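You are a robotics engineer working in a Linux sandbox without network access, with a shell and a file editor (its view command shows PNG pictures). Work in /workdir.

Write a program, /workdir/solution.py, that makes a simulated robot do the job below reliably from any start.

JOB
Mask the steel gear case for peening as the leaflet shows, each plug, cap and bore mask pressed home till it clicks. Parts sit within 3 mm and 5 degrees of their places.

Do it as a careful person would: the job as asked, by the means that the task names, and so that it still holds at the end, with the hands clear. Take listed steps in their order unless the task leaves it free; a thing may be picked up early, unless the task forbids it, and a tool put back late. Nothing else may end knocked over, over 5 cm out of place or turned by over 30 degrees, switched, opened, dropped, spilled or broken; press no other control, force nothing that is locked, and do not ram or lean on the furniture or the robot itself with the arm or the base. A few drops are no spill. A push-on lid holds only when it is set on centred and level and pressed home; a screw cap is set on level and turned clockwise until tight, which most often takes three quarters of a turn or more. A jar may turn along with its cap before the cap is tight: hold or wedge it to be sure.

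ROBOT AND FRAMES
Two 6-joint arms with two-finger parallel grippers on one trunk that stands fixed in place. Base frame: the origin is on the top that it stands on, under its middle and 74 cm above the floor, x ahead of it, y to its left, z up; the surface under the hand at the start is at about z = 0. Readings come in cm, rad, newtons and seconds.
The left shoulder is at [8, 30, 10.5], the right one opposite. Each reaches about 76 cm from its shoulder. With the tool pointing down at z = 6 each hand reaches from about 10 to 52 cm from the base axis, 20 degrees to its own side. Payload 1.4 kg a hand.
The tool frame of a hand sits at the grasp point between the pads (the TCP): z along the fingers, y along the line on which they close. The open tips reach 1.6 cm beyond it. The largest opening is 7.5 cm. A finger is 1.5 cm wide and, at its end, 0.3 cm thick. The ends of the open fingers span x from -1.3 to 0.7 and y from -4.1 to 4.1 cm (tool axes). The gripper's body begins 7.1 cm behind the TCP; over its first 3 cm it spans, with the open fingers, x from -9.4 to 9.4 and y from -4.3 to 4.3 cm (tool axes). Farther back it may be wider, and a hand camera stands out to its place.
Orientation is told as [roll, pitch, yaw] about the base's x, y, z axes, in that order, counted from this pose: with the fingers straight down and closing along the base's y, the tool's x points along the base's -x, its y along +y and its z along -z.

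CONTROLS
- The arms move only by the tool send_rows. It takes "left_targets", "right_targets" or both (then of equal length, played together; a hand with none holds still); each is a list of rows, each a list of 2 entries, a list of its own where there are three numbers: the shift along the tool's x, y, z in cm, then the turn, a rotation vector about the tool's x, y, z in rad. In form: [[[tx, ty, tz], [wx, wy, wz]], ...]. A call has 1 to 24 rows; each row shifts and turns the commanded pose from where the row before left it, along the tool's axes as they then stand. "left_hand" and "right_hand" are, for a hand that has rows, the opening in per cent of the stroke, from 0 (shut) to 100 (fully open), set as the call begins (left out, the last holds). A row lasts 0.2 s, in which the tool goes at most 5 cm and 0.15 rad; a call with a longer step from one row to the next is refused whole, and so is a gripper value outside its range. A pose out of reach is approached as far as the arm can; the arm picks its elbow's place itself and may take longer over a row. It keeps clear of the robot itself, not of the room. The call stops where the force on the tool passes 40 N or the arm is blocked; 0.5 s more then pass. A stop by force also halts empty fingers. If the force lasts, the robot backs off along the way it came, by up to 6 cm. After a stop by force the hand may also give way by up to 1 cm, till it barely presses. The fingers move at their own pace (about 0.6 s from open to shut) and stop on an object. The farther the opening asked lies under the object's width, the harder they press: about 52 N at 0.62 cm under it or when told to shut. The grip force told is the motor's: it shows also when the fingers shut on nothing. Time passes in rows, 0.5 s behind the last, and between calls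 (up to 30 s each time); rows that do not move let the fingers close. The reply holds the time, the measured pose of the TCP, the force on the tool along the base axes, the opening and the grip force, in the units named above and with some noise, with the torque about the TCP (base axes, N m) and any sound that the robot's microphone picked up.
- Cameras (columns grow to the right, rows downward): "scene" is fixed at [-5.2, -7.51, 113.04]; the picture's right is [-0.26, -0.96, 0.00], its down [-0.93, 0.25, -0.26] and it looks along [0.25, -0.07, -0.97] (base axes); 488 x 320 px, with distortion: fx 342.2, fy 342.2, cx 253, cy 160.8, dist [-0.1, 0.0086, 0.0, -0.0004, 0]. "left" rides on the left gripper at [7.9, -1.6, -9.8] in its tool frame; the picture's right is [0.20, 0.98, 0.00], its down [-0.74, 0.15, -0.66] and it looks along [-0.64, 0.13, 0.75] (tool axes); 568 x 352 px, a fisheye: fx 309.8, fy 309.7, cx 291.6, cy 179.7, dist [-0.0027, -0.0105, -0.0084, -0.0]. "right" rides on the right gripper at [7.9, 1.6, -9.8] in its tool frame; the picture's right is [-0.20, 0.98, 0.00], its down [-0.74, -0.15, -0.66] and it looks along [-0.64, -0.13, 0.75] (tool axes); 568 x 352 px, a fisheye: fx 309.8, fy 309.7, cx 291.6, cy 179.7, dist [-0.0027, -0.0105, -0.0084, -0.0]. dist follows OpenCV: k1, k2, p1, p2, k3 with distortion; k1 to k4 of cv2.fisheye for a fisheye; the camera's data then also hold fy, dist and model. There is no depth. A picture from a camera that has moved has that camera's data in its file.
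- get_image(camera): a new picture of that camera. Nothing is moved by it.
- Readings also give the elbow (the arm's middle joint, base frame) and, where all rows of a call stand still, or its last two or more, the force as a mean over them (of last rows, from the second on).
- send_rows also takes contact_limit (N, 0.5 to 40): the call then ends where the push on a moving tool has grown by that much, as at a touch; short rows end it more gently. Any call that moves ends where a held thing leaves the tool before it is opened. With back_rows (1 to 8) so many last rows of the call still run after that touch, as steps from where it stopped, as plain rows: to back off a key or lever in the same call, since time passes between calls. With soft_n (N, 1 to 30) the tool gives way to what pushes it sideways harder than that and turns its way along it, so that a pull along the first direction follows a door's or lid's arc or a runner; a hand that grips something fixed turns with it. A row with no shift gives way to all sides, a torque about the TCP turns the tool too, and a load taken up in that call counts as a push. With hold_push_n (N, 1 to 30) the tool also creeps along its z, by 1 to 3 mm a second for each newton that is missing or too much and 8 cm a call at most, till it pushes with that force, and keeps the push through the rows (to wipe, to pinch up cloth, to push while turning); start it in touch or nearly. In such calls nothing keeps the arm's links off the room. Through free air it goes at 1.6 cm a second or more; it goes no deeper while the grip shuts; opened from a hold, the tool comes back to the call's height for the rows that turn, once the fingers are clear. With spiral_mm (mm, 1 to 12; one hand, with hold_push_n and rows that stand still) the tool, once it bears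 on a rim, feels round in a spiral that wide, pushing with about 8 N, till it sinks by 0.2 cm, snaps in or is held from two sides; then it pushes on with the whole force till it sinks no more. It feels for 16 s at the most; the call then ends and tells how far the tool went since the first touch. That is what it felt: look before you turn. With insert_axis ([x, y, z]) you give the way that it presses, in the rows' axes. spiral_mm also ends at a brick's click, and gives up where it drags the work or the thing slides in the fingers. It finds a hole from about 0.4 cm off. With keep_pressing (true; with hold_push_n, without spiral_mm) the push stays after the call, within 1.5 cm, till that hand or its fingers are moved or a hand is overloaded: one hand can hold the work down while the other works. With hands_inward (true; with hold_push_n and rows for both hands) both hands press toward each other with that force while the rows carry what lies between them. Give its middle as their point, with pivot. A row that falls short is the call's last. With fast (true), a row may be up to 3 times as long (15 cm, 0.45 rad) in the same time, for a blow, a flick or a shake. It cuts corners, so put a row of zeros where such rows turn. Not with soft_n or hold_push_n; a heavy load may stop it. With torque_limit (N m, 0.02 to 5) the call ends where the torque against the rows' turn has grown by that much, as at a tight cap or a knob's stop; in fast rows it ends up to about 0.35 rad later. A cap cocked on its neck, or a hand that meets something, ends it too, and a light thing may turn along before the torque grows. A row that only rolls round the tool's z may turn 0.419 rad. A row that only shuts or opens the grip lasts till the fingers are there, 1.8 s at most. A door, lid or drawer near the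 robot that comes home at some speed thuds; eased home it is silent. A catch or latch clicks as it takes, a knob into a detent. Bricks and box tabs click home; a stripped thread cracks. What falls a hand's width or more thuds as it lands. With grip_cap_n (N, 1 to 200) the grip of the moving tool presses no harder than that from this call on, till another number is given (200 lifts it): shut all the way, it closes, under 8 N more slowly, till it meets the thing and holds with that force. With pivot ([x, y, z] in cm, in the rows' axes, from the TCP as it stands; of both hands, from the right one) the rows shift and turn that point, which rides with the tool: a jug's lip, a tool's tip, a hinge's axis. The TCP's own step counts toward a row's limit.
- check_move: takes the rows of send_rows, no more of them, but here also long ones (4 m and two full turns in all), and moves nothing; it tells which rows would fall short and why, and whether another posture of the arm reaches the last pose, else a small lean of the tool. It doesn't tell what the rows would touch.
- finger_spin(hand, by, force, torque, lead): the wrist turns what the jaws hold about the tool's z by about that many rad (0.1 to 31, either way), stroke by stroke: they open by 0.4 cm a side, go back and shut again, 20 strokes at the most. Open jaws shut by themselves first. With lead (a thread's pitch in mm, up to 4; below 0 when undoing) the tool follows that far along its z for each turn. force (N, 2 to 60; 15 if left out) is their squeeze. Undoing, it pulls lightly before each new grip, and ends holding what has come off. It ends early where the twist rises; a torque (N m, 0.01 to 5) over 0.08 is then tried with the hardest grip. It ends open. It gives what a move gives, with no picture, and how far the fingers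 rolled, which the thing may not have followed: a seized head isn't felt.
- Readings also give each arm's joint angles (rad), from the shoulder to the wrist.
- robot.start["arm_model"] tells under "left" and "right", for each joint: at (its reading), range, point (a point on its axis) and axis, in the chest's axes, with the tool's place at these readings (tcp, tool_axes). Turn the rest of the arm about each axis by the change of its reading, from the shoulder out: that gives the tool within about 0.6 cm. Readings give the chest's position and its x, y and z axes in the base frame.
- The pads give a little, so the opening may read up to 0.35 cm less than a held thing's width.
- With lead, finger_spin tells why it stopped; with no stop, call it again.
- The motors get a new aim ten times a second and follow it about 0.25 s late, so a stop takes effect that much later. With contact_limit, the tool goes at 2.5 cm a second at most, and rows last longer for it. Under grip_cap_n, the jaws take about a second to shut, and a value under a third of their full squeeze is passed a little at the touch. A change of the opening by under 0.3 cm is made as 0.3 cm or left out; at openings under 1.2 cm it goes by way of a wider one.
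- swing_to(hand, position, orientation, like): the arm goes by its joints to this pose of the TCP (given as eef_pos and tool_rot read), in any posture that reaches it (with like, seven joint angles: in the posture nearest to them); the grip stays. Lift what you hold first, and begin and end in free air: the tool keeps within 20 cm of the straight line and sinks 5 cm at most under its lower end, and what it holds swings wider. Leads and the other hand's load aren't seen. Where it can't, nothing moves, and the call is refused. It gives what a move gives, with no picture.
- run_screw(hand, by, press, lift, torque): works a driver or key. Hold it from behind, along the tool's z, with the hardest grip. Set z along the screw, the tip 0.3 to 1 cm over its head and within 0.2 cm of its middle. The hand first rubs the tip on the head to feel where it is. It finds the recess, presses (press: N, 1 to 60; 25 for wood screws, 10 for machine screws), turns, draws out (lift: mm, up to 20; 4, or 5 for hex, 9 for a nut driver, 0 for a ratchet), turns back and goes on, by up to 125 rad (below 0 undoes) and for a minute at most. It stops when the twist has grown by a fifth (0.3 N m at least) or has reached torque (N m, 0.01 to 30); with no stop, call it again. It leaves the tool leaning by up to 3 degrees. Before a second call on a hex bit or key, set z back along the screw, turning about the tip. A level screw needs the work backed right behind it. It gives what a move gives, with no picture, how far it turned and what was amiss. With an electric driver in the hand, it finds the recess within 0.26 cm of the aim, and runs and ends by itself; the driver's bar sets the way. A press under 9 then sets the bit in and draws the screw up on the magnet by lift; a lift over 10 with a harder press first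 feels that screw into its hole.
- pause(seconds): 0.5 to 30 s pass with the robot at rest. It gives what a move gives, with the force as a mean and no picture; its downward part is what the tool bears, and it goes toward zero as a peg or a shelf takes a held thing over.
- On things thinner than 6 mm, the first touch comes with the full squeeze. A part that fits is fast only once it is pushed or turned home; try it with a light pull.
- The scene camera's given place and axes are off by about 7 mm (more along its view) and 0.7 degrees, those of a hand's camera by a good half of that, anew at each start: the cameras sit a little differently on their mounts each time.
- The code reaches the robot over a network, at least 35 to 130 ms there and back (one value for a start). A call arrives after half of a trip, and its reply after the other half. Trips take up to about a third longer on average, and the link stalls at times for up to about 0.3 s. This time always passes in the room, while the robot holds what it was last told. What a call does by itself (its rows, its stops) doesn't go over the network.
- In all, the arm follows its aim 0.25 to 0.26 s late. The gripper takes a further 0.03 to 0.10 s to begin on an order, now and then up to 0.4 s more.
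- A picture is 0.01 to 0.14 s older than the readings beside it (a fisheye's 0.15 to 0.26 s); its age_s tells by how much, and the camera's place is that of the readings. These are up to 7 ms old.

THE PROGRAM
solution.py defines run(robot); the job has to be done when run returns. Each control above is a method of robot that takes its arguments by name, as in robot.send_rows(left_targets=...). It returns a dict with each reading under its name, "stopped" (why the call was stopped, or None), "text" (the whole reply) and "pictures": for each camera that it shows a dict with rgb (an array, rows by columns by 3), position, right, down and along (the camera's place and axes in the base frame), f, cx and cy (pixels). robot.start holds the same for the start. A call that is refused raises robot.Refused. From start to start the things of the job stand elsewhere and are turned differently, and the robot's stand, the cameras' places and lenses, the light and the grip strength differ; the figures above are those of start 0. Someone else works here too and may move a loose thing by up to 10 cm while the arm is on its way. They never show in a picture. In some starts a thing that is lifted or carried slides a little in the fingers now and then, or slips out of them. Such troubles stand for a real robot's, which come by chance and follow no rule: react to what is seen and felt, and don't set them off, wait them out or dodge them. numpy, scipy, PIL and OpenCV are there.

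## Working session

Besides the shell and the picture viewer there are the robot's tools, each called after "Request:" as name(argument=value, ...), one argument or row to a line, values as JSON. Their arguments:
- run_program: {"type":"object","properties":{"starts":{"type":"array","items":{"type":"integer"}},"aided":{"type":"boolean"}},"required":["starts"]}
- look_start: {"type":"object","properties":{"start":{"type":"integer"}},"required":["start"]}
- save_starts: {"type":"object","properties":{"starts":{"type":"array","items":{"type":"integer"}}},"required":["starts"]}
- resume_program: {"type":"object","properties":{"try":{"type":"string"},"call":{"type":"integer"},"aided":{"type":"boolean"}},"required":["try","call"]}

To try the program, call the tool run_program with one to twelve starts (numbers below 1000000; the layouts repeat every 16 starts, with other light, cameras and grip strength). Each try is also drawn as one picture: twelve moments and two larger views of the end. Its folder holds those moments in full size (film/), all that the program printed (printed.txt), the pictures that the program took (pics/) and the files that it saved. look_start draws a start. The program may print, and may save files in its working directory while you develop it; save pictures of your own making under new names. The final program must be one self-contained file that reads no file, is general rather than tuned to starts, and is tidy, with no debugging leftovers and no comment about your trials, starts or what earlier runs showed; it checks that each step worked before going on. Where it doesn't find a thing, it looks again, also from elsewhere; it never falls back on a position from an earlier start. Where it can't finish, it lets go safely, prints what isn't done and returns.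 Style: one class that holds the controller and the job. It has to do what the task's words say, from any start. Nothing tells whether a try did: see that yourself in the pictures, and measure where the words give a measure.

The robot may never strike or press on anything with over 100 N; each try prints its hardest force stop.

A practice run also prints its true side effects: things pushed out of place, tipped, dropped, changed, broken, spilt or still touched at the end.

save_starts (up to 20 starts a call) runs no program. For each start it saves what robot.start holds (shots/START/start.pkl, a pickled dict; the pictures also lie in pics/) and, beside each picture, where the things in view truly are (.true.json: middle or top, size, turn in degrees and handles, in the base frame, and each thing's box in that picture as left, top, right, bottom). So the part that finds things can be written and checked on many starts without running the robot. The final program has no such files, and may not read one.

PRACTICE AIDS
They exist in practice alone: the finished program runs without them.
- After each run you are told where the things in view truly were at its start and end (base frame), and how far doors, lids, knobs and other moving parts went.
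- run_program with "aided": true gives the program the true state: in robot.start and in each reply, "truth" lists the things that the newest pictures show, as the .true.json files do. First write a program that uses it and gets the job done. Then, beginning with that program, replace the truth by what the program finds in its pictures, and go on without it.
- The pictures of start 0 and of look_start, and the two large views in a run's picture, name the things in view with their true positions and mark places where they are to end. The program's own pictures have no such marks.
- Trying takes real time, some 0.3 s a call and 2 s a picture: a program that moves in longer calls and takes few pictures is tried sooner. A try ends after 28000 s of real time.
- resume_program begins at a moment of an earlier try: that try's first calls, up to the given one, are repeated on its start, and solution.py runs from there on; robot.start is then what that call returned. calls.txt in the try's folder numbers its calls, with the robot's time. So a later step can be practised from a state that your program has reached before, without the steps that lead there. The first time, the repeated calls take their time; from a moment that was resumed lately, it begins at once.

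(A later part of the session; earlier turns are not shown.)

View /workdir/tmp/m0.png

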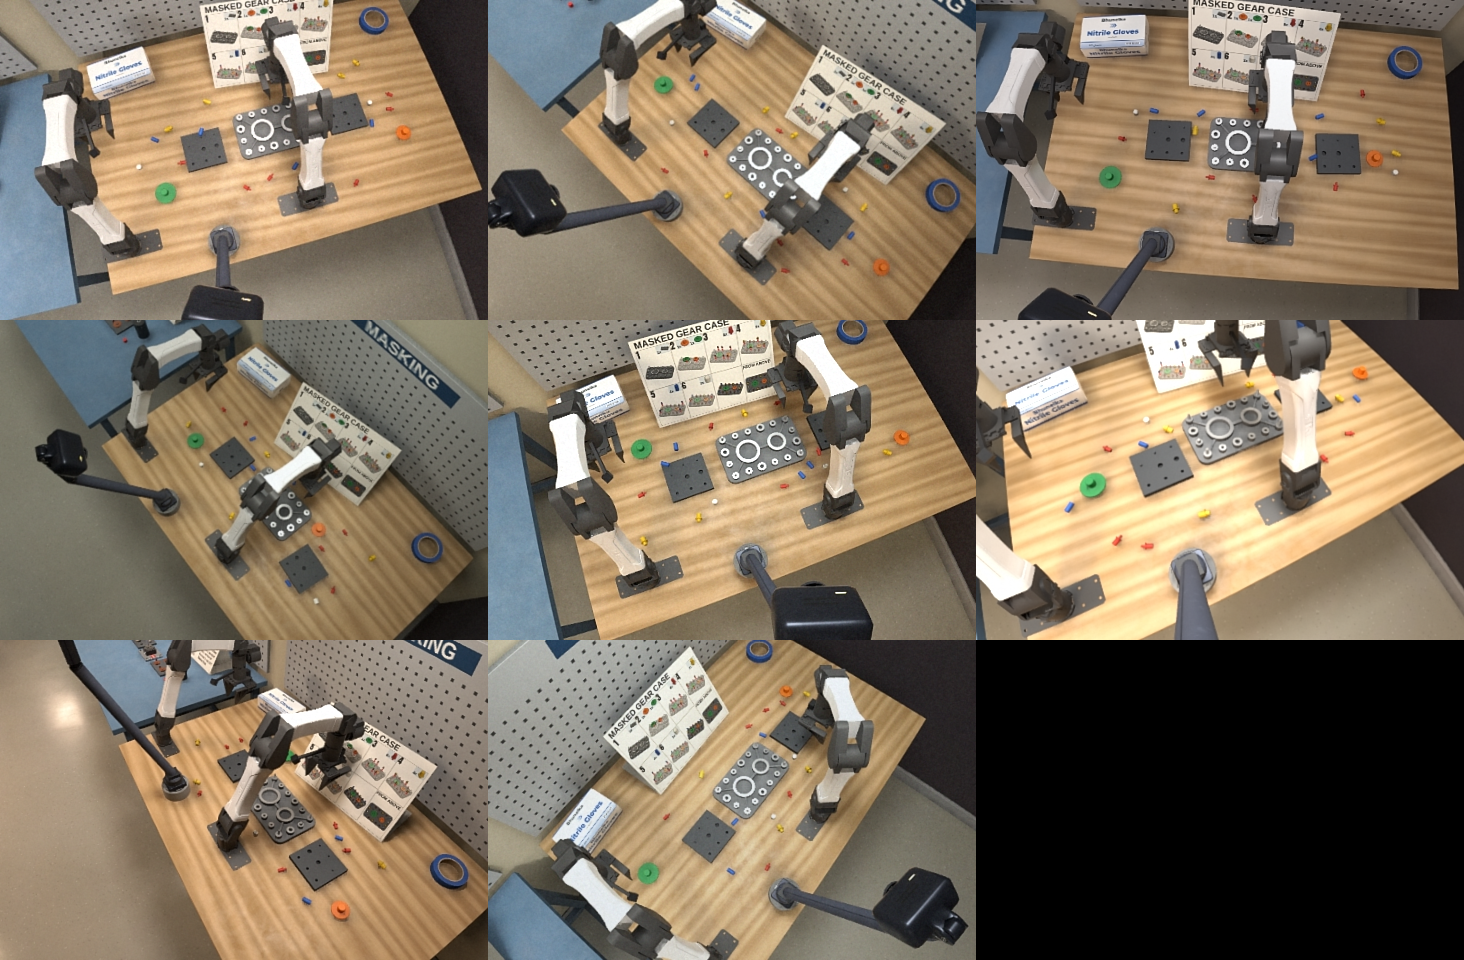

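View /workdir/tmp/m1.png

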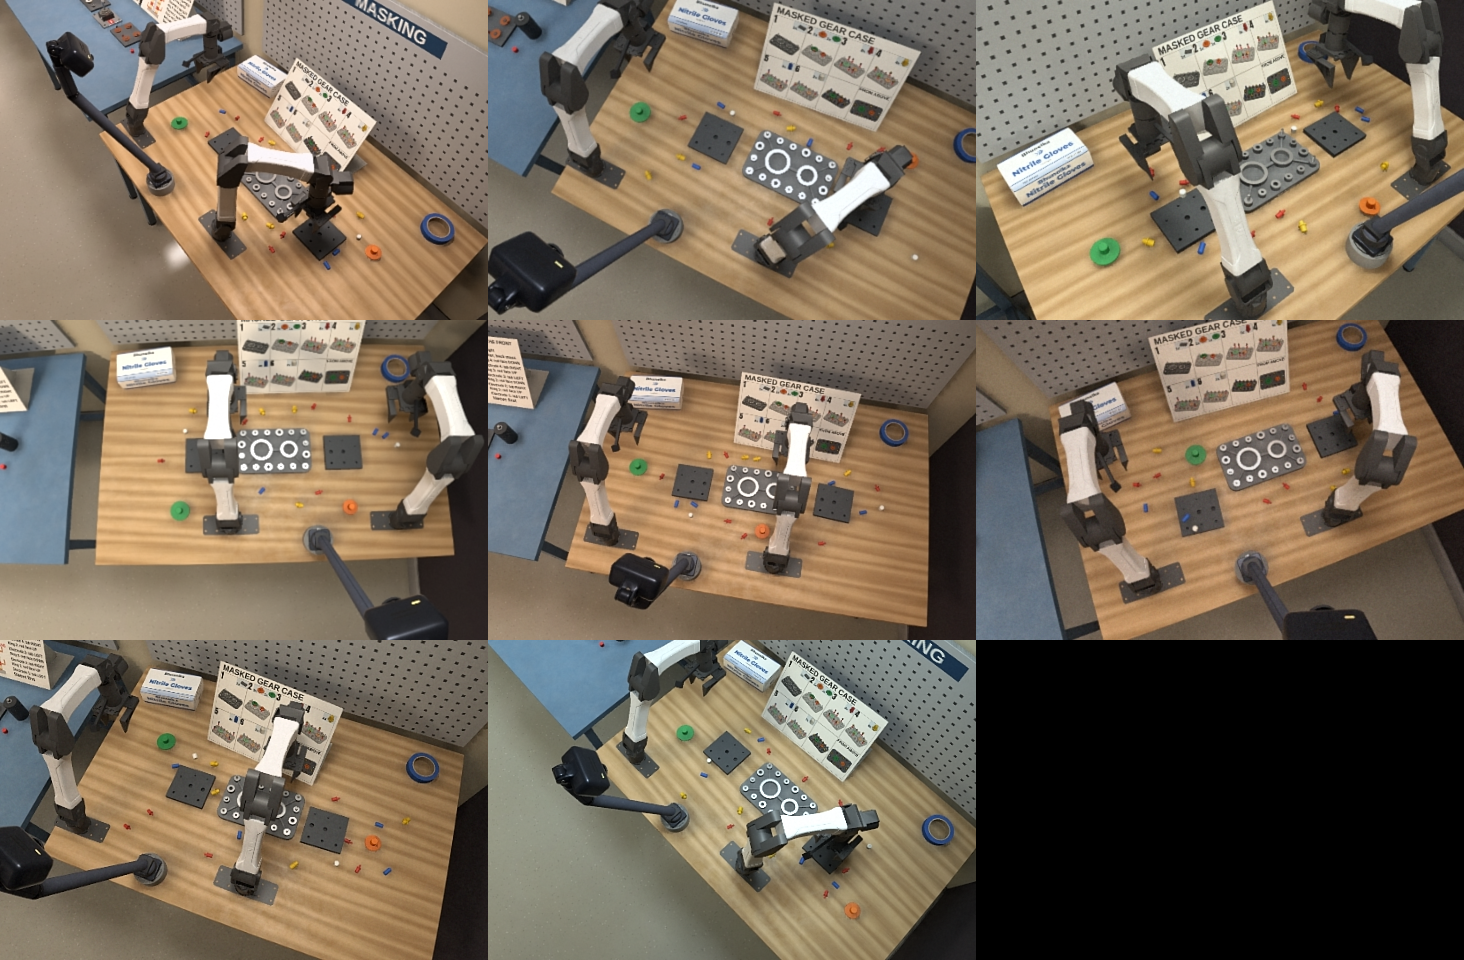

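View /workdir/tmp/r0.png

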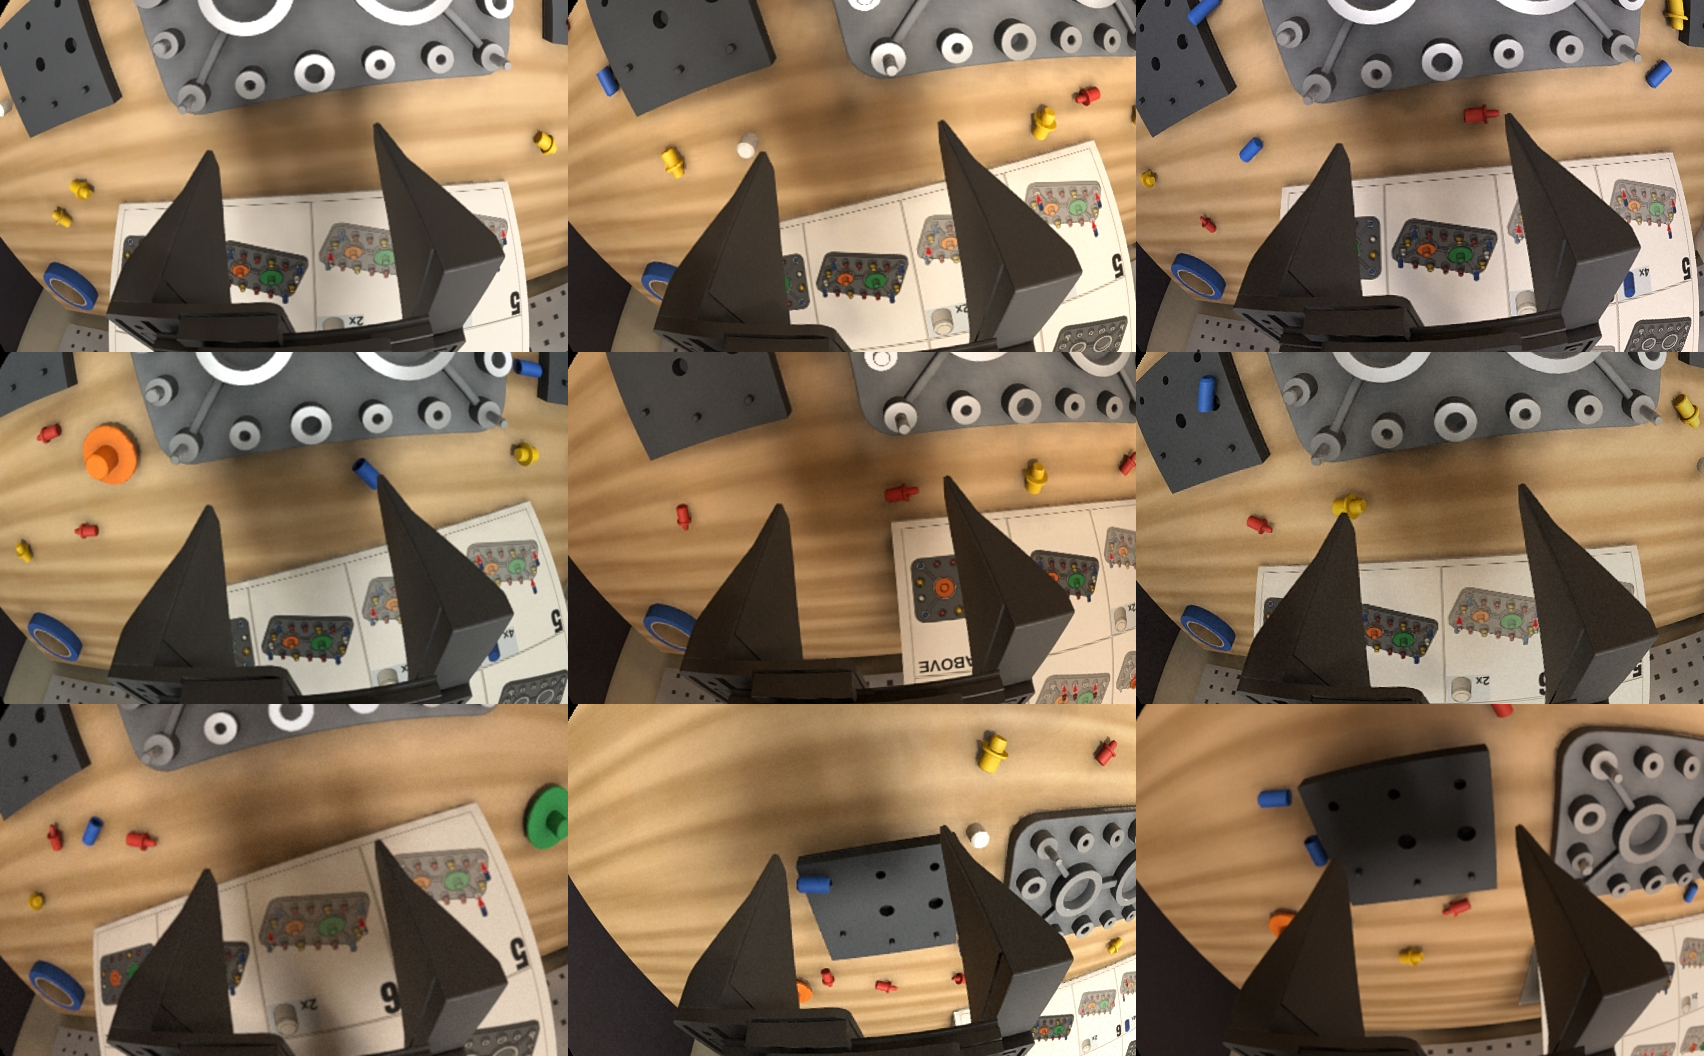

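```bash
cd /workdir; cat > kin.py <<'E'
import numpy as np
from scipy.spatial.transform import Rotation as Rot
R0=np.diag([-1.,1,-1])
def rpy2R(r): return Rot.from_euler('xyz',r).as_matrix()@R0
def R2rpy(R): return Rot.from_matrix(R@R0.T).as_euler('xyz')
def rv(v): return Rot.from_rotvec(v).as_matrix()
def log(R): return Rot.from_matrix(R).as_rotvec()
IDX=[0,1,3,4,5,6]
class Arm:
    def __init__(s,start,h):
        m=start['arm_model'][h]; c=np.array(start['chest position'])
        s.at=np.array(m['at'])[IDX]; s.rng=np.array(m['range'])[IDX]
        s.pt=np.array(m['point'])[IDX]+c; s.ax=np.array(m['axis'])[IDX]; s.ax/=np.linalg.norm(s.ax,axis=1)[:,None]
        s.tcp=np.array(m['tcp'])+c; s.R=Rot.from_matrix(np.array(m['tool_axes']).T).as_matrix()
    def fk(s,q,full=False):
        R=np.eye(3);t=np.zeros(3);P=[];A=[]
        for i in range(6):
            P.append(R@s.pt[i]+t);A.append(R@s.ax[i])
            Ri=rv(s.ax[i]*(q[i]-s.at[i])); t=t+R@(s.pt[i]-Ri@s.pt[i]); R=R@Ri
        p=R@s.tcp+t
        if full: return p,R@s.R,np.array(P),np.array(A)
        return p,R@s.R
    def ik(s,p,R,q0=None,n=60):
        q=np.array(s.at if q0 is None else q0,float)
        for i in range(n):
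            pp,RR,P,A=s.fk(q,True)
            e=np.r_[p-pp,20*log(R@RR.T)]
            if np.linalg.norm(e)<1e-3: break
            J=np.vstack([np.cross(A,pp-P).T,20*A.T])
            d=np.linalg.solve(J.T@J+0.5*np.eye(6),J.T@e)
            d*=min(1,0.4/np.abs(d).max())
            q=np.clip(q+d,s.rng[:,0],s.rng[:,1])
        return q,np.linalg.norm(e)
E
python3 - <<'E'
import pickle,numpy as np
from kin import *
s=pickle.load(open('shots/0/start.pkl','rb'))
a=Arm(s,'right')
np.set_printoptions(precision=2,suppress=True,linewidth=150)
for z in [2,6,12,20,30]:
    print('z',z)
    for r in [8,12,16,20,30,40,45,50,55,60,65]:
        q,e=a.ik(np.array([6+r,-30,z]),R0,n=200)
        print('  ',r,q,round(e,2))
for k in range(16):
    s=pickle.load(open(f'shots/{k}/start.pkl','rb'))
    print(k,s['left_eef_pos'],s['left_tool_rot'],s['right_eef_pos'],s['right_tool_rot'],s['pictures']['right']['f'],s['pictures']['scene']['f'],s['pictures']['scene']['position'])
E
```

```text
z 2
   8 [ 0.   -0.55  2.64  1.05  1.57  0.  ] 0.0
   12 [ 0.   -0.35  2.54  0.95  1.57  0.  ] 0.0
   16 [ 0.   -0.17  2.41  0.9   1.57  0.  ] 0.0
   20 [ 0.   -0.01  2.27  0.89  1.57  0.  ] 0.0
   30 [0.   0.35 1.84 0.95 1.57 0.  ] 0.0
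   40 [0.   0.73 1.25 1.16 1.57 0.  ] 0.0
   45 [0.   1.   0.76 1.38 1.57 0.  ] 0.0
   50 [-0.    1.13  0.54  1.36  1.57  0.  ] 2.93
   55 [-0.    1.18  0.49  1.34  1.57  0.  ] 5.57
   60 [-0.    1.2   0.49  1.33  1.57  0.  ] 10.24
   65 [-0.    1.21  0.49  1.33  1.57  0.  ] 15.29
z 6
   8 [ 0.   -0.59  2.5   1.24  1.57  0.  ] 0.0
   12 [ 0.   -0.4   2.4   1.14  1.57  0.  ] 0.0
   16 [ 0.   -0.23  2.29  1.08  1.57  0.  ] 0.0
   20 [ 0.   -0.07  2.16  1.06  1.57  0.  ] 0.0
   30 [0.   0.3  1.74 1.1  1.57 0.  ] 0.0
   40 [0.   0.71 1.12 1.31 1.57 0.  ] 0.0
   45 [0.   1.07 0.47 1.54 1.57 0.  ] 2.17
   50 [-0.    1.08  0.49  1.38  1.57  0.  ] 5.26
   55 [-0.    1.11  0.49  1.35  1.57  0.  ] 6.25
   60 [-0.    1.13  0.49  1.34  1.57  0.  ] 10.38
   65 [-0.    1.15  0.49  1.33  1.57  0.  ] 15.23
z 12
   8 [ 0.   -0.58  2.26  1.47  1.57  0.  ] 0.0
   12 [ 0.   -0.42  2.17  1.39  1.57  0.  ] 0.0
   16 [ 0.   -0.26  2.07  1.33  1.57  0.  ] 0.0
   20 [ 0.   -0.11  1.95  1.3   1.57  0.  ] 0.0
   30 [0.   0.28 1.53 1.34 1.57 0.  ] 0.0
   40 [0.   0.75 0.82 1.54 1.57 0.  ] 1.35
   45 [0.   0.93 0.49 1.47 1.57 0.  ] 10.34
   50 [-0.    0.97  0.49  1.38  1.57  0.  ] 7.52
   55 [-0.    1.01  0.49  1.35  1.57  0.  ] 7.98
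   60 [-0.    1.04  0.49  1.34  1.57  0.  ] 11.34
   65 [-0.    1.07  0.49  1.34  1.57  0.  ] 15.8
z 20
   8 [ 0.   -0.49  1.85  1.54  1.57  0.  ] 7.62
   12 [ 0.   -0.35  1.8   1.54  1.57  0.  ] 5.14
   16 [ 0.   -0.21  1.71  1.54  1.57  0.  ] 3.54
   20 [ 0.   -0.07  1.58  1.54  1.57  0.  ] 2.77
   30 [0.   0.34 1.11 1.54 1.57 0.  ] 4.97
   40 [0.   0.72 0.49 1.47 1.57 0.  ] 15.99
   45 [0.   0.78 0.49 1.4  1.57 0.  ] 12.4
   50 [-0.    0.84  0.49  1.37  1.57  0.  ] 10.35
   55 [-0.    0.88  0.49  1.35  1.57  0.  ] 10.88
   60 [-0.    0.92  0.49  1.35  1.57  0.  ] 13.65
   65 [-0.    0.96  0.49  1.34  1.57  0.  ] 17.6
z 30
   8 [ 0.   -0.07  0.13  1.54  1.57  0.  ] 38.01
   12 [ 0.   -0.11  0.5   1.5   1.57  0.  ] 39.63
   16 [0.   0.06 0.5  1.53 1.57 0.  ] 35.67
   20 [0.   0.17 0.49 1.53 1.57 0.  ] 32.66
   30 [0.   0.35 0.59 1.45 1.57 0.  ] 22.78
   40 [0.   0.55 0.49 1.39 1.57 0.  ] 17.23
   45 [0.   0.62 0.49 1.37 1.57 0.  ] 14.83
   50 [-0.    0.69  0.49  1.36  1.57  0.  ] 14.02
   55 [-0.    0.74  0.49  1.35  1.57  0.  ] 15.06
   60 [-0.    0.79  0.49  1.35  1.57  0.  ] 17.62
   65 [-0.    0.83  0.49  1.34  1.57  0.  ] 21.14
0 [39.72, 29.6, 12.5] [-0.007, 0.016, 0.004] [39.86, -29.62, 12.06] [0.003, 0.021, 0.0] 309.8 342.2 [ -5.2   -7.51 113.04]
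1 [39.68, 29.63, 12.53] [-0.005, 0.018, 0.002] [39.68, -29.57, 12.12] [0.007, 0.032, 0.0] 309.8 355.8 [  3.68 -29.77 117.15]
2 [39.59, 29.6, 11.52] [-0.004, 0.023, 0.002] [39.71, -29.58, 12.07] [0.007, 0.031, -0.002] 309.8 384.1 [ -0.52 -21.14 114.29]
3 [39.72, 29.57, 11.51] [-0.007, 0.016, 0.002] [39.81, -29.6, 12.03] [0.005, 0.024, -0.005] 309.8 387.6 [ -1.97 -56.25 143.41]
4 [39.61, 29.57, 11.56] [-0.007, 0.019, 0.0] [39.64, -29.61, 12.11] [0.003, 0.033, -0.001] 309.8 345.6 [ -5.38   6.05 106.58]
5 [39.77, 29.57, 11.41] [-0.007, 0.014, 0.0] [39.7, -29.62, 12.1] [0.005, 0.03, -0.001] 309.8 266.3 [-9.98 -2.88 61.78]
6 [39.57, 29.55, 11.55] [-0.009, 0.021, 0.0] [39.73, -29.59, 12.06] [0.007, 0.029, 0.002] 309.8 319.9 [-15.73 -82.34  89.25]
7 [39.81, 29.64, 11.17] [-0.005, 0.012, 0.004] [18.92, -52.81, 12.04] [-0.009, 0.007, 0.002] 309.8 337.4 [  6.36  13.95 112.39]
8 [39.76, 29.62, 12.51] [-0.005, 0.014, 0.002] [25.74, -48.2, 12.29] [-0.009, -0.002, -0.003] 309.8 406.6 [-28.09 -88.11 124.66]
9 [39.61, 29.61, 11.84] [-0.005, 0.017, 0.002] [28.75, -44.45, 11.92] [-0.003, 0.002, -0.003] 309.8 382.9 [  3.63 -24.97 116.36]
10 [39.63, 29.54, 12.5] [-0.007, 0.017, 0.0] [39.74, -29.59, 12.06] [0.005, 0.028, 0.0] 309.8 406.6 [-19.69  54.43  84.53]
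11 [39.68, 29.55, 12.52] [-0.007, 0.016, 0.0] [39.72, -29.62, 12.1] [0.005, 0.031, -0.001] 309.8 310.5 [  0.24  21.98 110.68]
12 [39.68, 29.58, 12.5] [-0.007, 0.016, 0.002] [39.65, -29.56, 12.13] [0.007, 0.032, -0.001] 309.8 406.6 [-18.7  -21.52 145.17]
13 [39.58, 29.62, 11.81] [-0.007, 0.023, 0.004] [28.19, -45.33, 12.25] [-0.005, 0.0, -0.004] 309.8 344.2 [ -0.63   6.91 109.12]
14 [39.71, 29.61, 12.53] [-0.005, 0.016, 0.002] [39.81, -29.65, 12.05] [0.005, 0.026, -0.003] 309.8 373.3 [-11.91 -40.48 118.3 ]
15 [39.69, 29.61, 12.51] [-0.005, 0.016, 0.002] [27.68, -45.95, 11.98] [-0.004, 0.002, -0.004] 309.8 399.8 [-11.29 -48.06 140.83]
```

```bash
cd /workdir; cat > base_exp.py <<'E'
import pickle,time
import numpy as np
from scipy.spatial.transform import Rotation as Rot
np.set_printoptions(precision=3,suppress=True,linewidth=170)
E
cat kin.py >> base_exp.py; cat >> base_exp.py <<'E'
def pose(r,h): return np.array(r[h+'_eef_pos']),rpy2R(r[h+'_tool_rot'])
def rows(p0,R0_,p1,R1,step=2.5,ang=0.12):
    w=log(R0_.T@R1); n=int(max(1,np.ceil(np.linalg.norm(p1-p0)/step),np.ceil(np.linalg.norm(w)/ang)))
    out=[];R=R0_
    for i in range(n):
        out.append([list(map(float,R.T@(p1-p0)/n)),list(map(float,w/n))]); R=R@rv(w/n)
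    return out
Z=[[0,0,0],[0,0,0]]
E
cat base_exp.py > solution.py; cat >> solution.py <<'E'
def run(robot):
    r=robot.start
    t=time.time()
    def show(tag,r,h='right'):
        print(tag,r['clock'],r[h+'_eef_pos'],r[h+'_tool_rot'],r[h+'_ft_force'],r[h+'_joint angles'],r['stopped'],list(r.get('pictures',{})),round(time.time()-t,1))
    r=robot.send_rows(right_targets=[Z]); print(r['text']); show('zero',r)
    r=robot.send_rows(right_targets=[Z]); show('zero',r)
    for k in range(6):
        r=robot.send_rows(right_targets=[[[0,0.1,0],[0,0,0]]]); show('y+1mm',r)
    for k in range(6):
        r=robot.send_rows(right_targets=[[[0,-0.1,0],[0,0,0]]]); show('y-1mm',r)
    for k in range(4):
        r=robot.send_rows(right_targets=[[[0.1,0,0],[0,0,0]]]); show('x+1mm',r)
    r=robot.get_image(camera='right'); print(r['text'],r.keys())
    for i,(p,rpy) in enumerate([([30,-22,9],[0,0,0]),([35,-22,16],[0,-0.3,0]),([24,-22,16],[0,0,0]),([28,-14,8],[0,0,0]),([28,-30,8],[0,0,0]),([20,-19,3.5],[0,0,0]),([40,-22,22],[0,-0.9,0])]):
        try:
            r=robot.swing_to(hand='right',position=p,orientation=rpy); show('swing'+str(p),r)
            r=robot.get_image(camera='right')
        except robot.Refused as e: print('refused',e)
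    print(r['text'])
    r=robot.get_image(camera='scene')
    print(robot.check_move(right_targets=[[[0,0,30],[0,0,0]]])['text'])
E
```

```text
(no output)
```

Request:
run_program(
  starts=[0],
  aided=true,
)

```text
start 0: the program ran to its end; ended at 22 s after 35 calls; force stops 0; side effects: none; picture: runs/003_start0/film.png
truly, at the start (base frame, cm): large bore mask middle [20.2, 15.2, 1.7], turned 52.0 degrees; small bore mask middle [19.4, -69.8, 1.7], turned 122.0 degrees; red masking plug middle [29.0, 7.9, 0.7], turned -28.0 degrees; red masking plug middle [16.4, -19.9, 0.7], turned -170.0 degrees; red masking plug middle [14.8, -11.4, 0.7], turned 108.0 degrees; red masking plug middle [34.7, -70.1, 0.7], turned -59.0 degrees; red masking plug middle [29.1, -68.5, 0.7], turned 136.0 degrees; red masking plug middle [6.7, -47.2, 0.7], turned -110.0 degrees; yellow masking plug middle [42.0, 9.7, 1.0], turned 150.0 degrees; yellow masking plug middle [48.5, -5.5, 1.0], turned -69.0 degrees; yellow masking plug middle [49.6, -62.6, 1.0], turned 26.0 degrees; yellow masking plug middle [46.0, -55.3, 1.0], turned -66.0 degrees; blue masking cap middle [37.5, -1.1, 2.3], turned 14.0 degrees; blue masking cap middle [39.4, 15.1, 0.7], turned 53.0 degrees; blue masking cap middle [25.7, -60.0, 0.7], turned -14.0 degrees; blue masking cap middle [17.9, -29.1, 0.7], turned 133.0 degrees
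truly, at the end (base frame, cm): large bore mask middle [20.2, 15.2, 1.7], turned 52.0 degrees; small bore mask middle [19.4, -69.8, 1.7], turned 122.0 degrees; red masking plug middle [29.0, 7.9, 0.7], turned -28.0 degrees; red masking plug middle [16.4, -19.9, 0.7], turned -170.0 degrees; red masking plug middle [14.8, -11.4, 0.7], turned 108.0 degrees; red masking plug middle [34.7, -70.1, 0.7], turned -59.0 degrees; red masking plug middle [29.1, -68.5, 0.7], turned 136.0 degrees; yellow masking plug middle [42.0, 9.7, 1.0], turned 150.0 degrees; yellow masking plug middle [48.5, -5.5, 1.0], turned -69.0 degrees; yellow masking plug middle [49.6, -62.6, 1.0], turned 26.0 degrees; yellow masking plug middle [46.0, -55.3, 1.0], turned -66.0 degrees; blue masking cap middle [37.5, -1.1, 2.3], turned 14.0 degrees; blue masking cap middle [39.4, 15.1, 0.7], turned 53.0 degrees; blue masking cap middle [25.7, -60.0, 0.7], turned -14.0 degrees; blue masking cap middle [17.9, -29.1, 0.7], turned 133.0 degrees; white masking cap middle [31.2, 22.2, 0.9], turned 157.0 degrees
 [0.019, 0.456, 0.0, 1.286, 1.422, 1.567, 0.016] None [] 7.6
y-1mm 7.1 [39.88, -29.29, 12.05] [0.003, 0.021, 0.002] [-1.2, -0.3, -1.0] [0.017, 0.456, 0.0, 1.286, 1.422, 1.567, 0.016] None [] 8.5
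y-1mm 7.8 [39.85, -29.32, 12.05] [0.004, 0.021, 0.0] [-2.6, 0.6, -0.7] [0.016, 0.456, 0.0, 1.286, 1.422, 1.567, 0.016] None [] 9.3
y-1mm 8.6 [39.87, -29.4, 12.07] [0.004, 0.019, -0.001] [2.7, -0.2, 0.8] [0.014, 0.456, 0.0, 1.285, 1.421, 1.567, 0.016] None [] 10.1
y-1mm 9.4 [39.85, -29.37, 12.06] [0.004, 0.021, 0.0] [-2.0, -0.2, -0.6] [0.014, 0.456, 0.0, 1.285, 1.422, 1.567, 0.016] None [] 10.8
y-1mm 10.2 [39.86, -29.42, 12.06] [0.004, 0.021, -0.001] [-1.5, 1.8, -0.6] [0.012, 0.456, 0.0, 1.285, 1.421, 1.567, 0.014] None [] 11.5
y-1mm 11.0 [39.89, -29.51, 12.05] [0.004, 0.021, 0.0] [-0.4, 0.6, 0.3] [0.012, 0.456, 0.0, 1.285, 1.421, 1.567, 0.012] None [] 12.1
x+1mm 11.8 [39.77, -29.5, 11.93] [0.003, 0.026, 0.0] [2.2, 0.8, 0.1] [0.01, 0.456, 0.0, 1.292, 1.421, 1.567, 0.01] None [] 13.4
x+1mm 12.6 [39.74, -29.55, 11.86] [0.004, 0.028, 0.0] [3.1, -0.6, 1.3] [0.01, 0.456, 0.0, 1.295, 1.419, 1.567, 0.01] None [] 14.1
x+1mm 13.4 [39.6, -29.54, 11.74] [0.004, 0.033, 0.0] [2.9, 0.2, -0.2] [0.01, 0.456, 0.0, 1.3, 1.419, 1.567, 0.01] None [] 14.9
x+1mm 14.2 [39.5, -29.59, 11.78] [0.004, 0.033, 0.0] [4.4, 1.7, 0.4] [0.009, 0.45, 0.0, 1.306, 1.419, 1.567, 0.009] None [] 15.7
taken dict_keys(['stopped', 'text', 'taken', 'truth', 'pictures'])
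swing[30, -22, 9] 15.4 [30.09, -21.93, 8.88] [-0.002, 0.009, -0.002] [3.9, 1.2, 0.4] [0.276, 0.11, 0.0, 1.855, 1.185, 1.571, 0.278] None [] 18.4
swing[35, -22, 16] 16.4 [34.88, -22.01, 15.57] [0.005, -0.286, -0.007] [-3.1, -0.9, -3.8] [0.272, 0.017, 0.0, 1.676, 1.173, 1.644, 0.267] None [] 20.8
swing[24, -22, 16] 17.4 [24.17, -22.08, 16.03] [-0.002, 0.002, 0.002] [3.1, 0.7, 2.8] [0.339, -0.115, 0.0, 1.794, 1.464, 1.571, 0.335] None [] 23.6
swing[28, -14, 8] 18.4 [28.19, -14.03, 8.21] [0.007, -0.011, 0.004] [-0.6, -1.8, -1.0] [0.541, 0.148, 0.0, 1.834, 1.147, 1.571, 0.538] None [] 26.4
swing[28, -30, 8] 19.7 [28.14, -30.06, 7.97] [-0.005, 0.002, 0.003] [2.9, 1.0, 0.2] [0.002, -0.005, 0.0, 2.012, 1.138, 1.576, -0.002] None [] 29.2
swing[20, -19, 3.5] 20.9 [20.13, -18.96, 3.55] [0.0, 0.003, 0.0] [3.3, 1.5, 0.5] [0.536, -0.148, 0.0, 2.325, 0.967, 1.571, 0.536] None [] 32.2
swing[40, -22, 22] 22.1 [40.01, -21.7, 21.82] [0.009, -0.899, 0.004] [-1.7, -0.7, -1.5] [0.33, -0.283, 0.0, 1.915, 0.637, 1.815, 0.208] None [] 34.9
taken
every row is in reach
```

```bash
cd /workdir; ls -R runs/003_start0 | head -60; head -c 3000 runs/003_start0/printed.txt; head -c 900 runs/003_start0/calls.txt
```

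```text
runs/003_start0:
calls.txt
film
film.png
pics
printed.txt
solution.py

runs/003_start0/film:
00_0s.png
01_5s.png
02_5s.png
03_11s.png
04_11s.png
05_16s.png
06_16s.png
07_22s.png
08_22s.png
09_22s.png
10_22s.png
11_22s.png

runs/003_start0/pics:
000_left.json
000_left.png
000_right.json
000_right.png
000_scene.json
000_scene.png
021_right.json
021_right.png
023_right.json
023_right.png
026_right.json
026_right.png
028_right.json
028_right.png
030_right.json
030_right.png
032_right.json
032_right.png
034_right.json
034_right.png
037_right.json
037_right.png
038_scene.json
038_scene.png
clock: 0.8
left_eef_pos: [39.73, 29.58, 12.5]
left_tool_rot: [-0.007, 0.016, 0.002]
left_ft_force: [0.7, -0.7, 0.8]
left_mean force: [-0.49, -0.05, 0.04]
left_torque: [0.03, -0.01, -0.03]
left_finger_gap: 7.5
left_gripper_force: 0.1
left_joint angles: [0.007, 0.445, 0.0, 1.283, 1.429, 1.564, 0.01]
left_elbow: [19.39, 29.91, 34.3]
right_eef_pos: [39.87, -29.6, 12.05]
right_tool_rot: [0.003, 0.021, 0.002]
right_ft_force: [-0.3, -0.2, 0.5]
right_mean force: [0.11, 0.0, 0.22]
right_torque: [0.01, 0.02, -0.02]
right_finger_gap: 7.5
right_gripper_force: 0.0
right_joint angles: [0.009, 0.456, 0.0, 1.286, 1.421, 1.567, 0.009]
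right_elbow: [19.62, -29.91, 34.19]
right joints allow a turn about the tool's z of: [2.094, -2.094]
chest position: [-0.0, -0.0, 10.49]
chest axes: [[1.0, 0.0, 0.0], [0.0, 1.0, 0.0], [0.0, 0.0, 1.0]]
zero 0.8 [39.87, -29.6, 12.05] [0.003, 0.021, 0.002] [-0.3, -0.2, 0.5] [0.009, 0.456, 0.0, 1.286, 1.421, 1.567, 0.009] None [] 0.8
zero 1.6 [39.87, -29.6, 12.05] [0.003, 0.021, 0.002] [-0.2, 0.1, -0.8] [0.009, 0.456, 0.0, 1.286, 1.421, 1.567, 0.009] None [] 1.7
y+1mm 2.4 [39.88, -29.53, 12.03] [0.003, 0.021, 0.002] [-0.7, 0.4, 0.2] [0.01, 0.456, 0.0, 1.286, 1.422, 1.567, 0.009] None [] 2.5
y+1mm 3.1 [39.88, -29.53, 12.03] [0.003, 0.021, 0.003] [-0.9, 0.0, -0.1] [0.01, 0.456, 0.0, 1.286, 1.421, 1.567, 0.009] None [] 3.5
y+1mm 3.9 [39.88, -29.43, 12.05] [0.003, 0.021, 0.003] [-1.3, -1.4, -0.1] [0.014, 0.456, 0.0, 1.286, 1.421, 1.567, 0.01] None [] 4.3
y+1mm 4.7 [39.88, -29.41, 12.05] [0.003, 0.021, 0.002] [-1.6, -0.4, -0.7] [0.014, 0.456, 0.0, 1.286, 1.421, 1.567, 0.012] None [] 5.2
y+1mm 5.5 [39.84, -29.36, 12.05] [0.003, 0.021, 0.002] [-0.4, -0.4, -0.8] [0.016, 0.456, 0.0, 1.285, 1.422, 1.567, 0.014] None [] 6.1
y+1mm 6.3 [39.88, -29.25, 12.04] [0.003, 0.021, 0.002] [-2.1, -0.4, -0.2] [0.019, 0.456, 0.0, 1.286, 1.422, 1.567, 0.016] None [] 7.6
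y-1mm 7.1 [39.88, -29.29, 12.05] [0.003, 0.021, 0.002] [-1.2, -0.3, -1.0] [0.017, 0.456, 0.0, 1.286, 1.422, 1.567, 0.016] None [] 8.5
y-1mm 7.8 [39.85, -29.32, 12.05] [0.004, 0.021, 0.0] [-2.6, 0.6, -0.7] [0.016, 0.456, 0.0, 1.286, 1.422, 1.567, 0.016] None [] 9.3
y-1mm 8.6 [39.87, -29.4, 12.07] [0.004, 0.019, -0.001] [2.7, -0.2, 0.8] [0.014, 0.456, 0.0, 1.285, 1.421, 1.567, 0.016] None [] 10.1
y-1mm 9.4 [39.85, -29.37, 12.06] [0.004, 0.021, 0.0] [-2.0, -0.2, -0.6] [0.014, 0.456, 0.0, 1.285, 1.422, 1.567, 0.016] None [] 10.8
y-1mm 10.2 [39.86, -29.42, 12.06] [0.004, 0.021, -0.001] [-1.5, 1.8, -0.6] [0.012, 0.456, 0.0, 1.285, 1.421, 1.567, 0.014] None [] 11.5
y-1mm 11.0 [39.89, -29.51, 12.05] [0.004, 0.021, 0.0] [-0.4, 0.6, 0.3] [0.012, 0.456, 0.0, 1.285, 1.421, 1.567, 0.012] None [] 12.1
x+1mm 11.8 [39.77, -29.5, 11.93] [0.003, 0.026, 0.0] [2.2, 0.8, 0.1] [0.01, 0.456, 0.0, 1.292, 1.421, 1.567, 0.01] None [] 13.4
x+1mm 12.6 [39.74, -29.55, 11.86] [0.004, 0.028, 0.0] [3.1, -0.6, 1.3] [0.01, 0.456, 0.0, 1.295, 1.419, 1.567, 0.01] None [] 14.1
x+1mm 13.4 [39.6, -29.54, 11.74] [0.004, 0.033, 0.0] [2.1 0.8 s send_rows
2 1.6 s send_rows
3 2.4 s send_rows
4 3.1 s send_rows
5 3.9 s send_rows
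6 4.7 s send_rows
7 5.5 s send_rows
8 6.3 s send_rows
9 7.1 s send_rows
10 7.8 s send_rows
11 8.6 s send_rows
12 9.4 s send_rows
13 10.2 s send_rows
14 11.0 s send_rows
15 11.8 s send_rows
16 12.6 s send_rows
17 13.4 s send_rows
18 14.2 s send_rows
19 14.2 s get_image
20 15.4 s swing_to
21 15.5 s get_image
22 16.4 s swing_to
23 16.5 s get_image
24 17.4 s swing_to
25 17.5 s get_image
26 18.4 s swing_to
27 18.6 s get_image
28 19.7 s swing_to
29 19.8 s get_image
30 20.9 s swing_to
31 21.0 s get_image
32 22.1 s swing_to
33 22.2 s get_image
34 22.3 s get_image
35 22.3 s check_move
```

```bash
cd /workdir; cat > mont.py <<'E'
import sys,cv2,numpy as np
def mont(ims,cols,out,scale=1,labels=None):
    ims=[cv2.imread(i) if isinstance(i,str) else i for i in ims]
    if scale!=1: ims=[cv2.resize(i,None,fx=scale,fy=scale,interpolation=cv2.INTER_CUBIC if scale>1 else cv2.INTER_AREA) for i in ims]
    h=max(i.shape[0] for i in ims);w=max(i.shape[1] for i in ims)
    rows=-(-len(ims)//cols); o=np.zeros((rows*h,cols*w,3),np.uint8)
    for k,i in enumerate(ims):
        o[k//cols*h:k//cols*h+i.shape[0],k%cols*w:k%cols*w+i.shape[1]]=i
        if labels: cv2.putText(o,str(labels[k]),(k%cols*w+3,k//cols*h+14),0,0.45,(255,0,255),1)
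    cv2.imwrite(out,o)
if __name__=='__main__':
    fs=sys.argv[4:]
    mont(fs,int(sys.argv[2]),sys.argv[1],float(sys.argv[3]),[f.split('/')[-1][:-4] for f in fs])
E
P=runs/003_start0/pics; python3 mont.py tmp/a.png 2 1.4 $P/023_right.png $P/028_right.png $P/030_right.png $P/034_right.png; python3 mont.py tmp/b.png 1 2.5 $P/037_right.png
```

```text
(no output)
```

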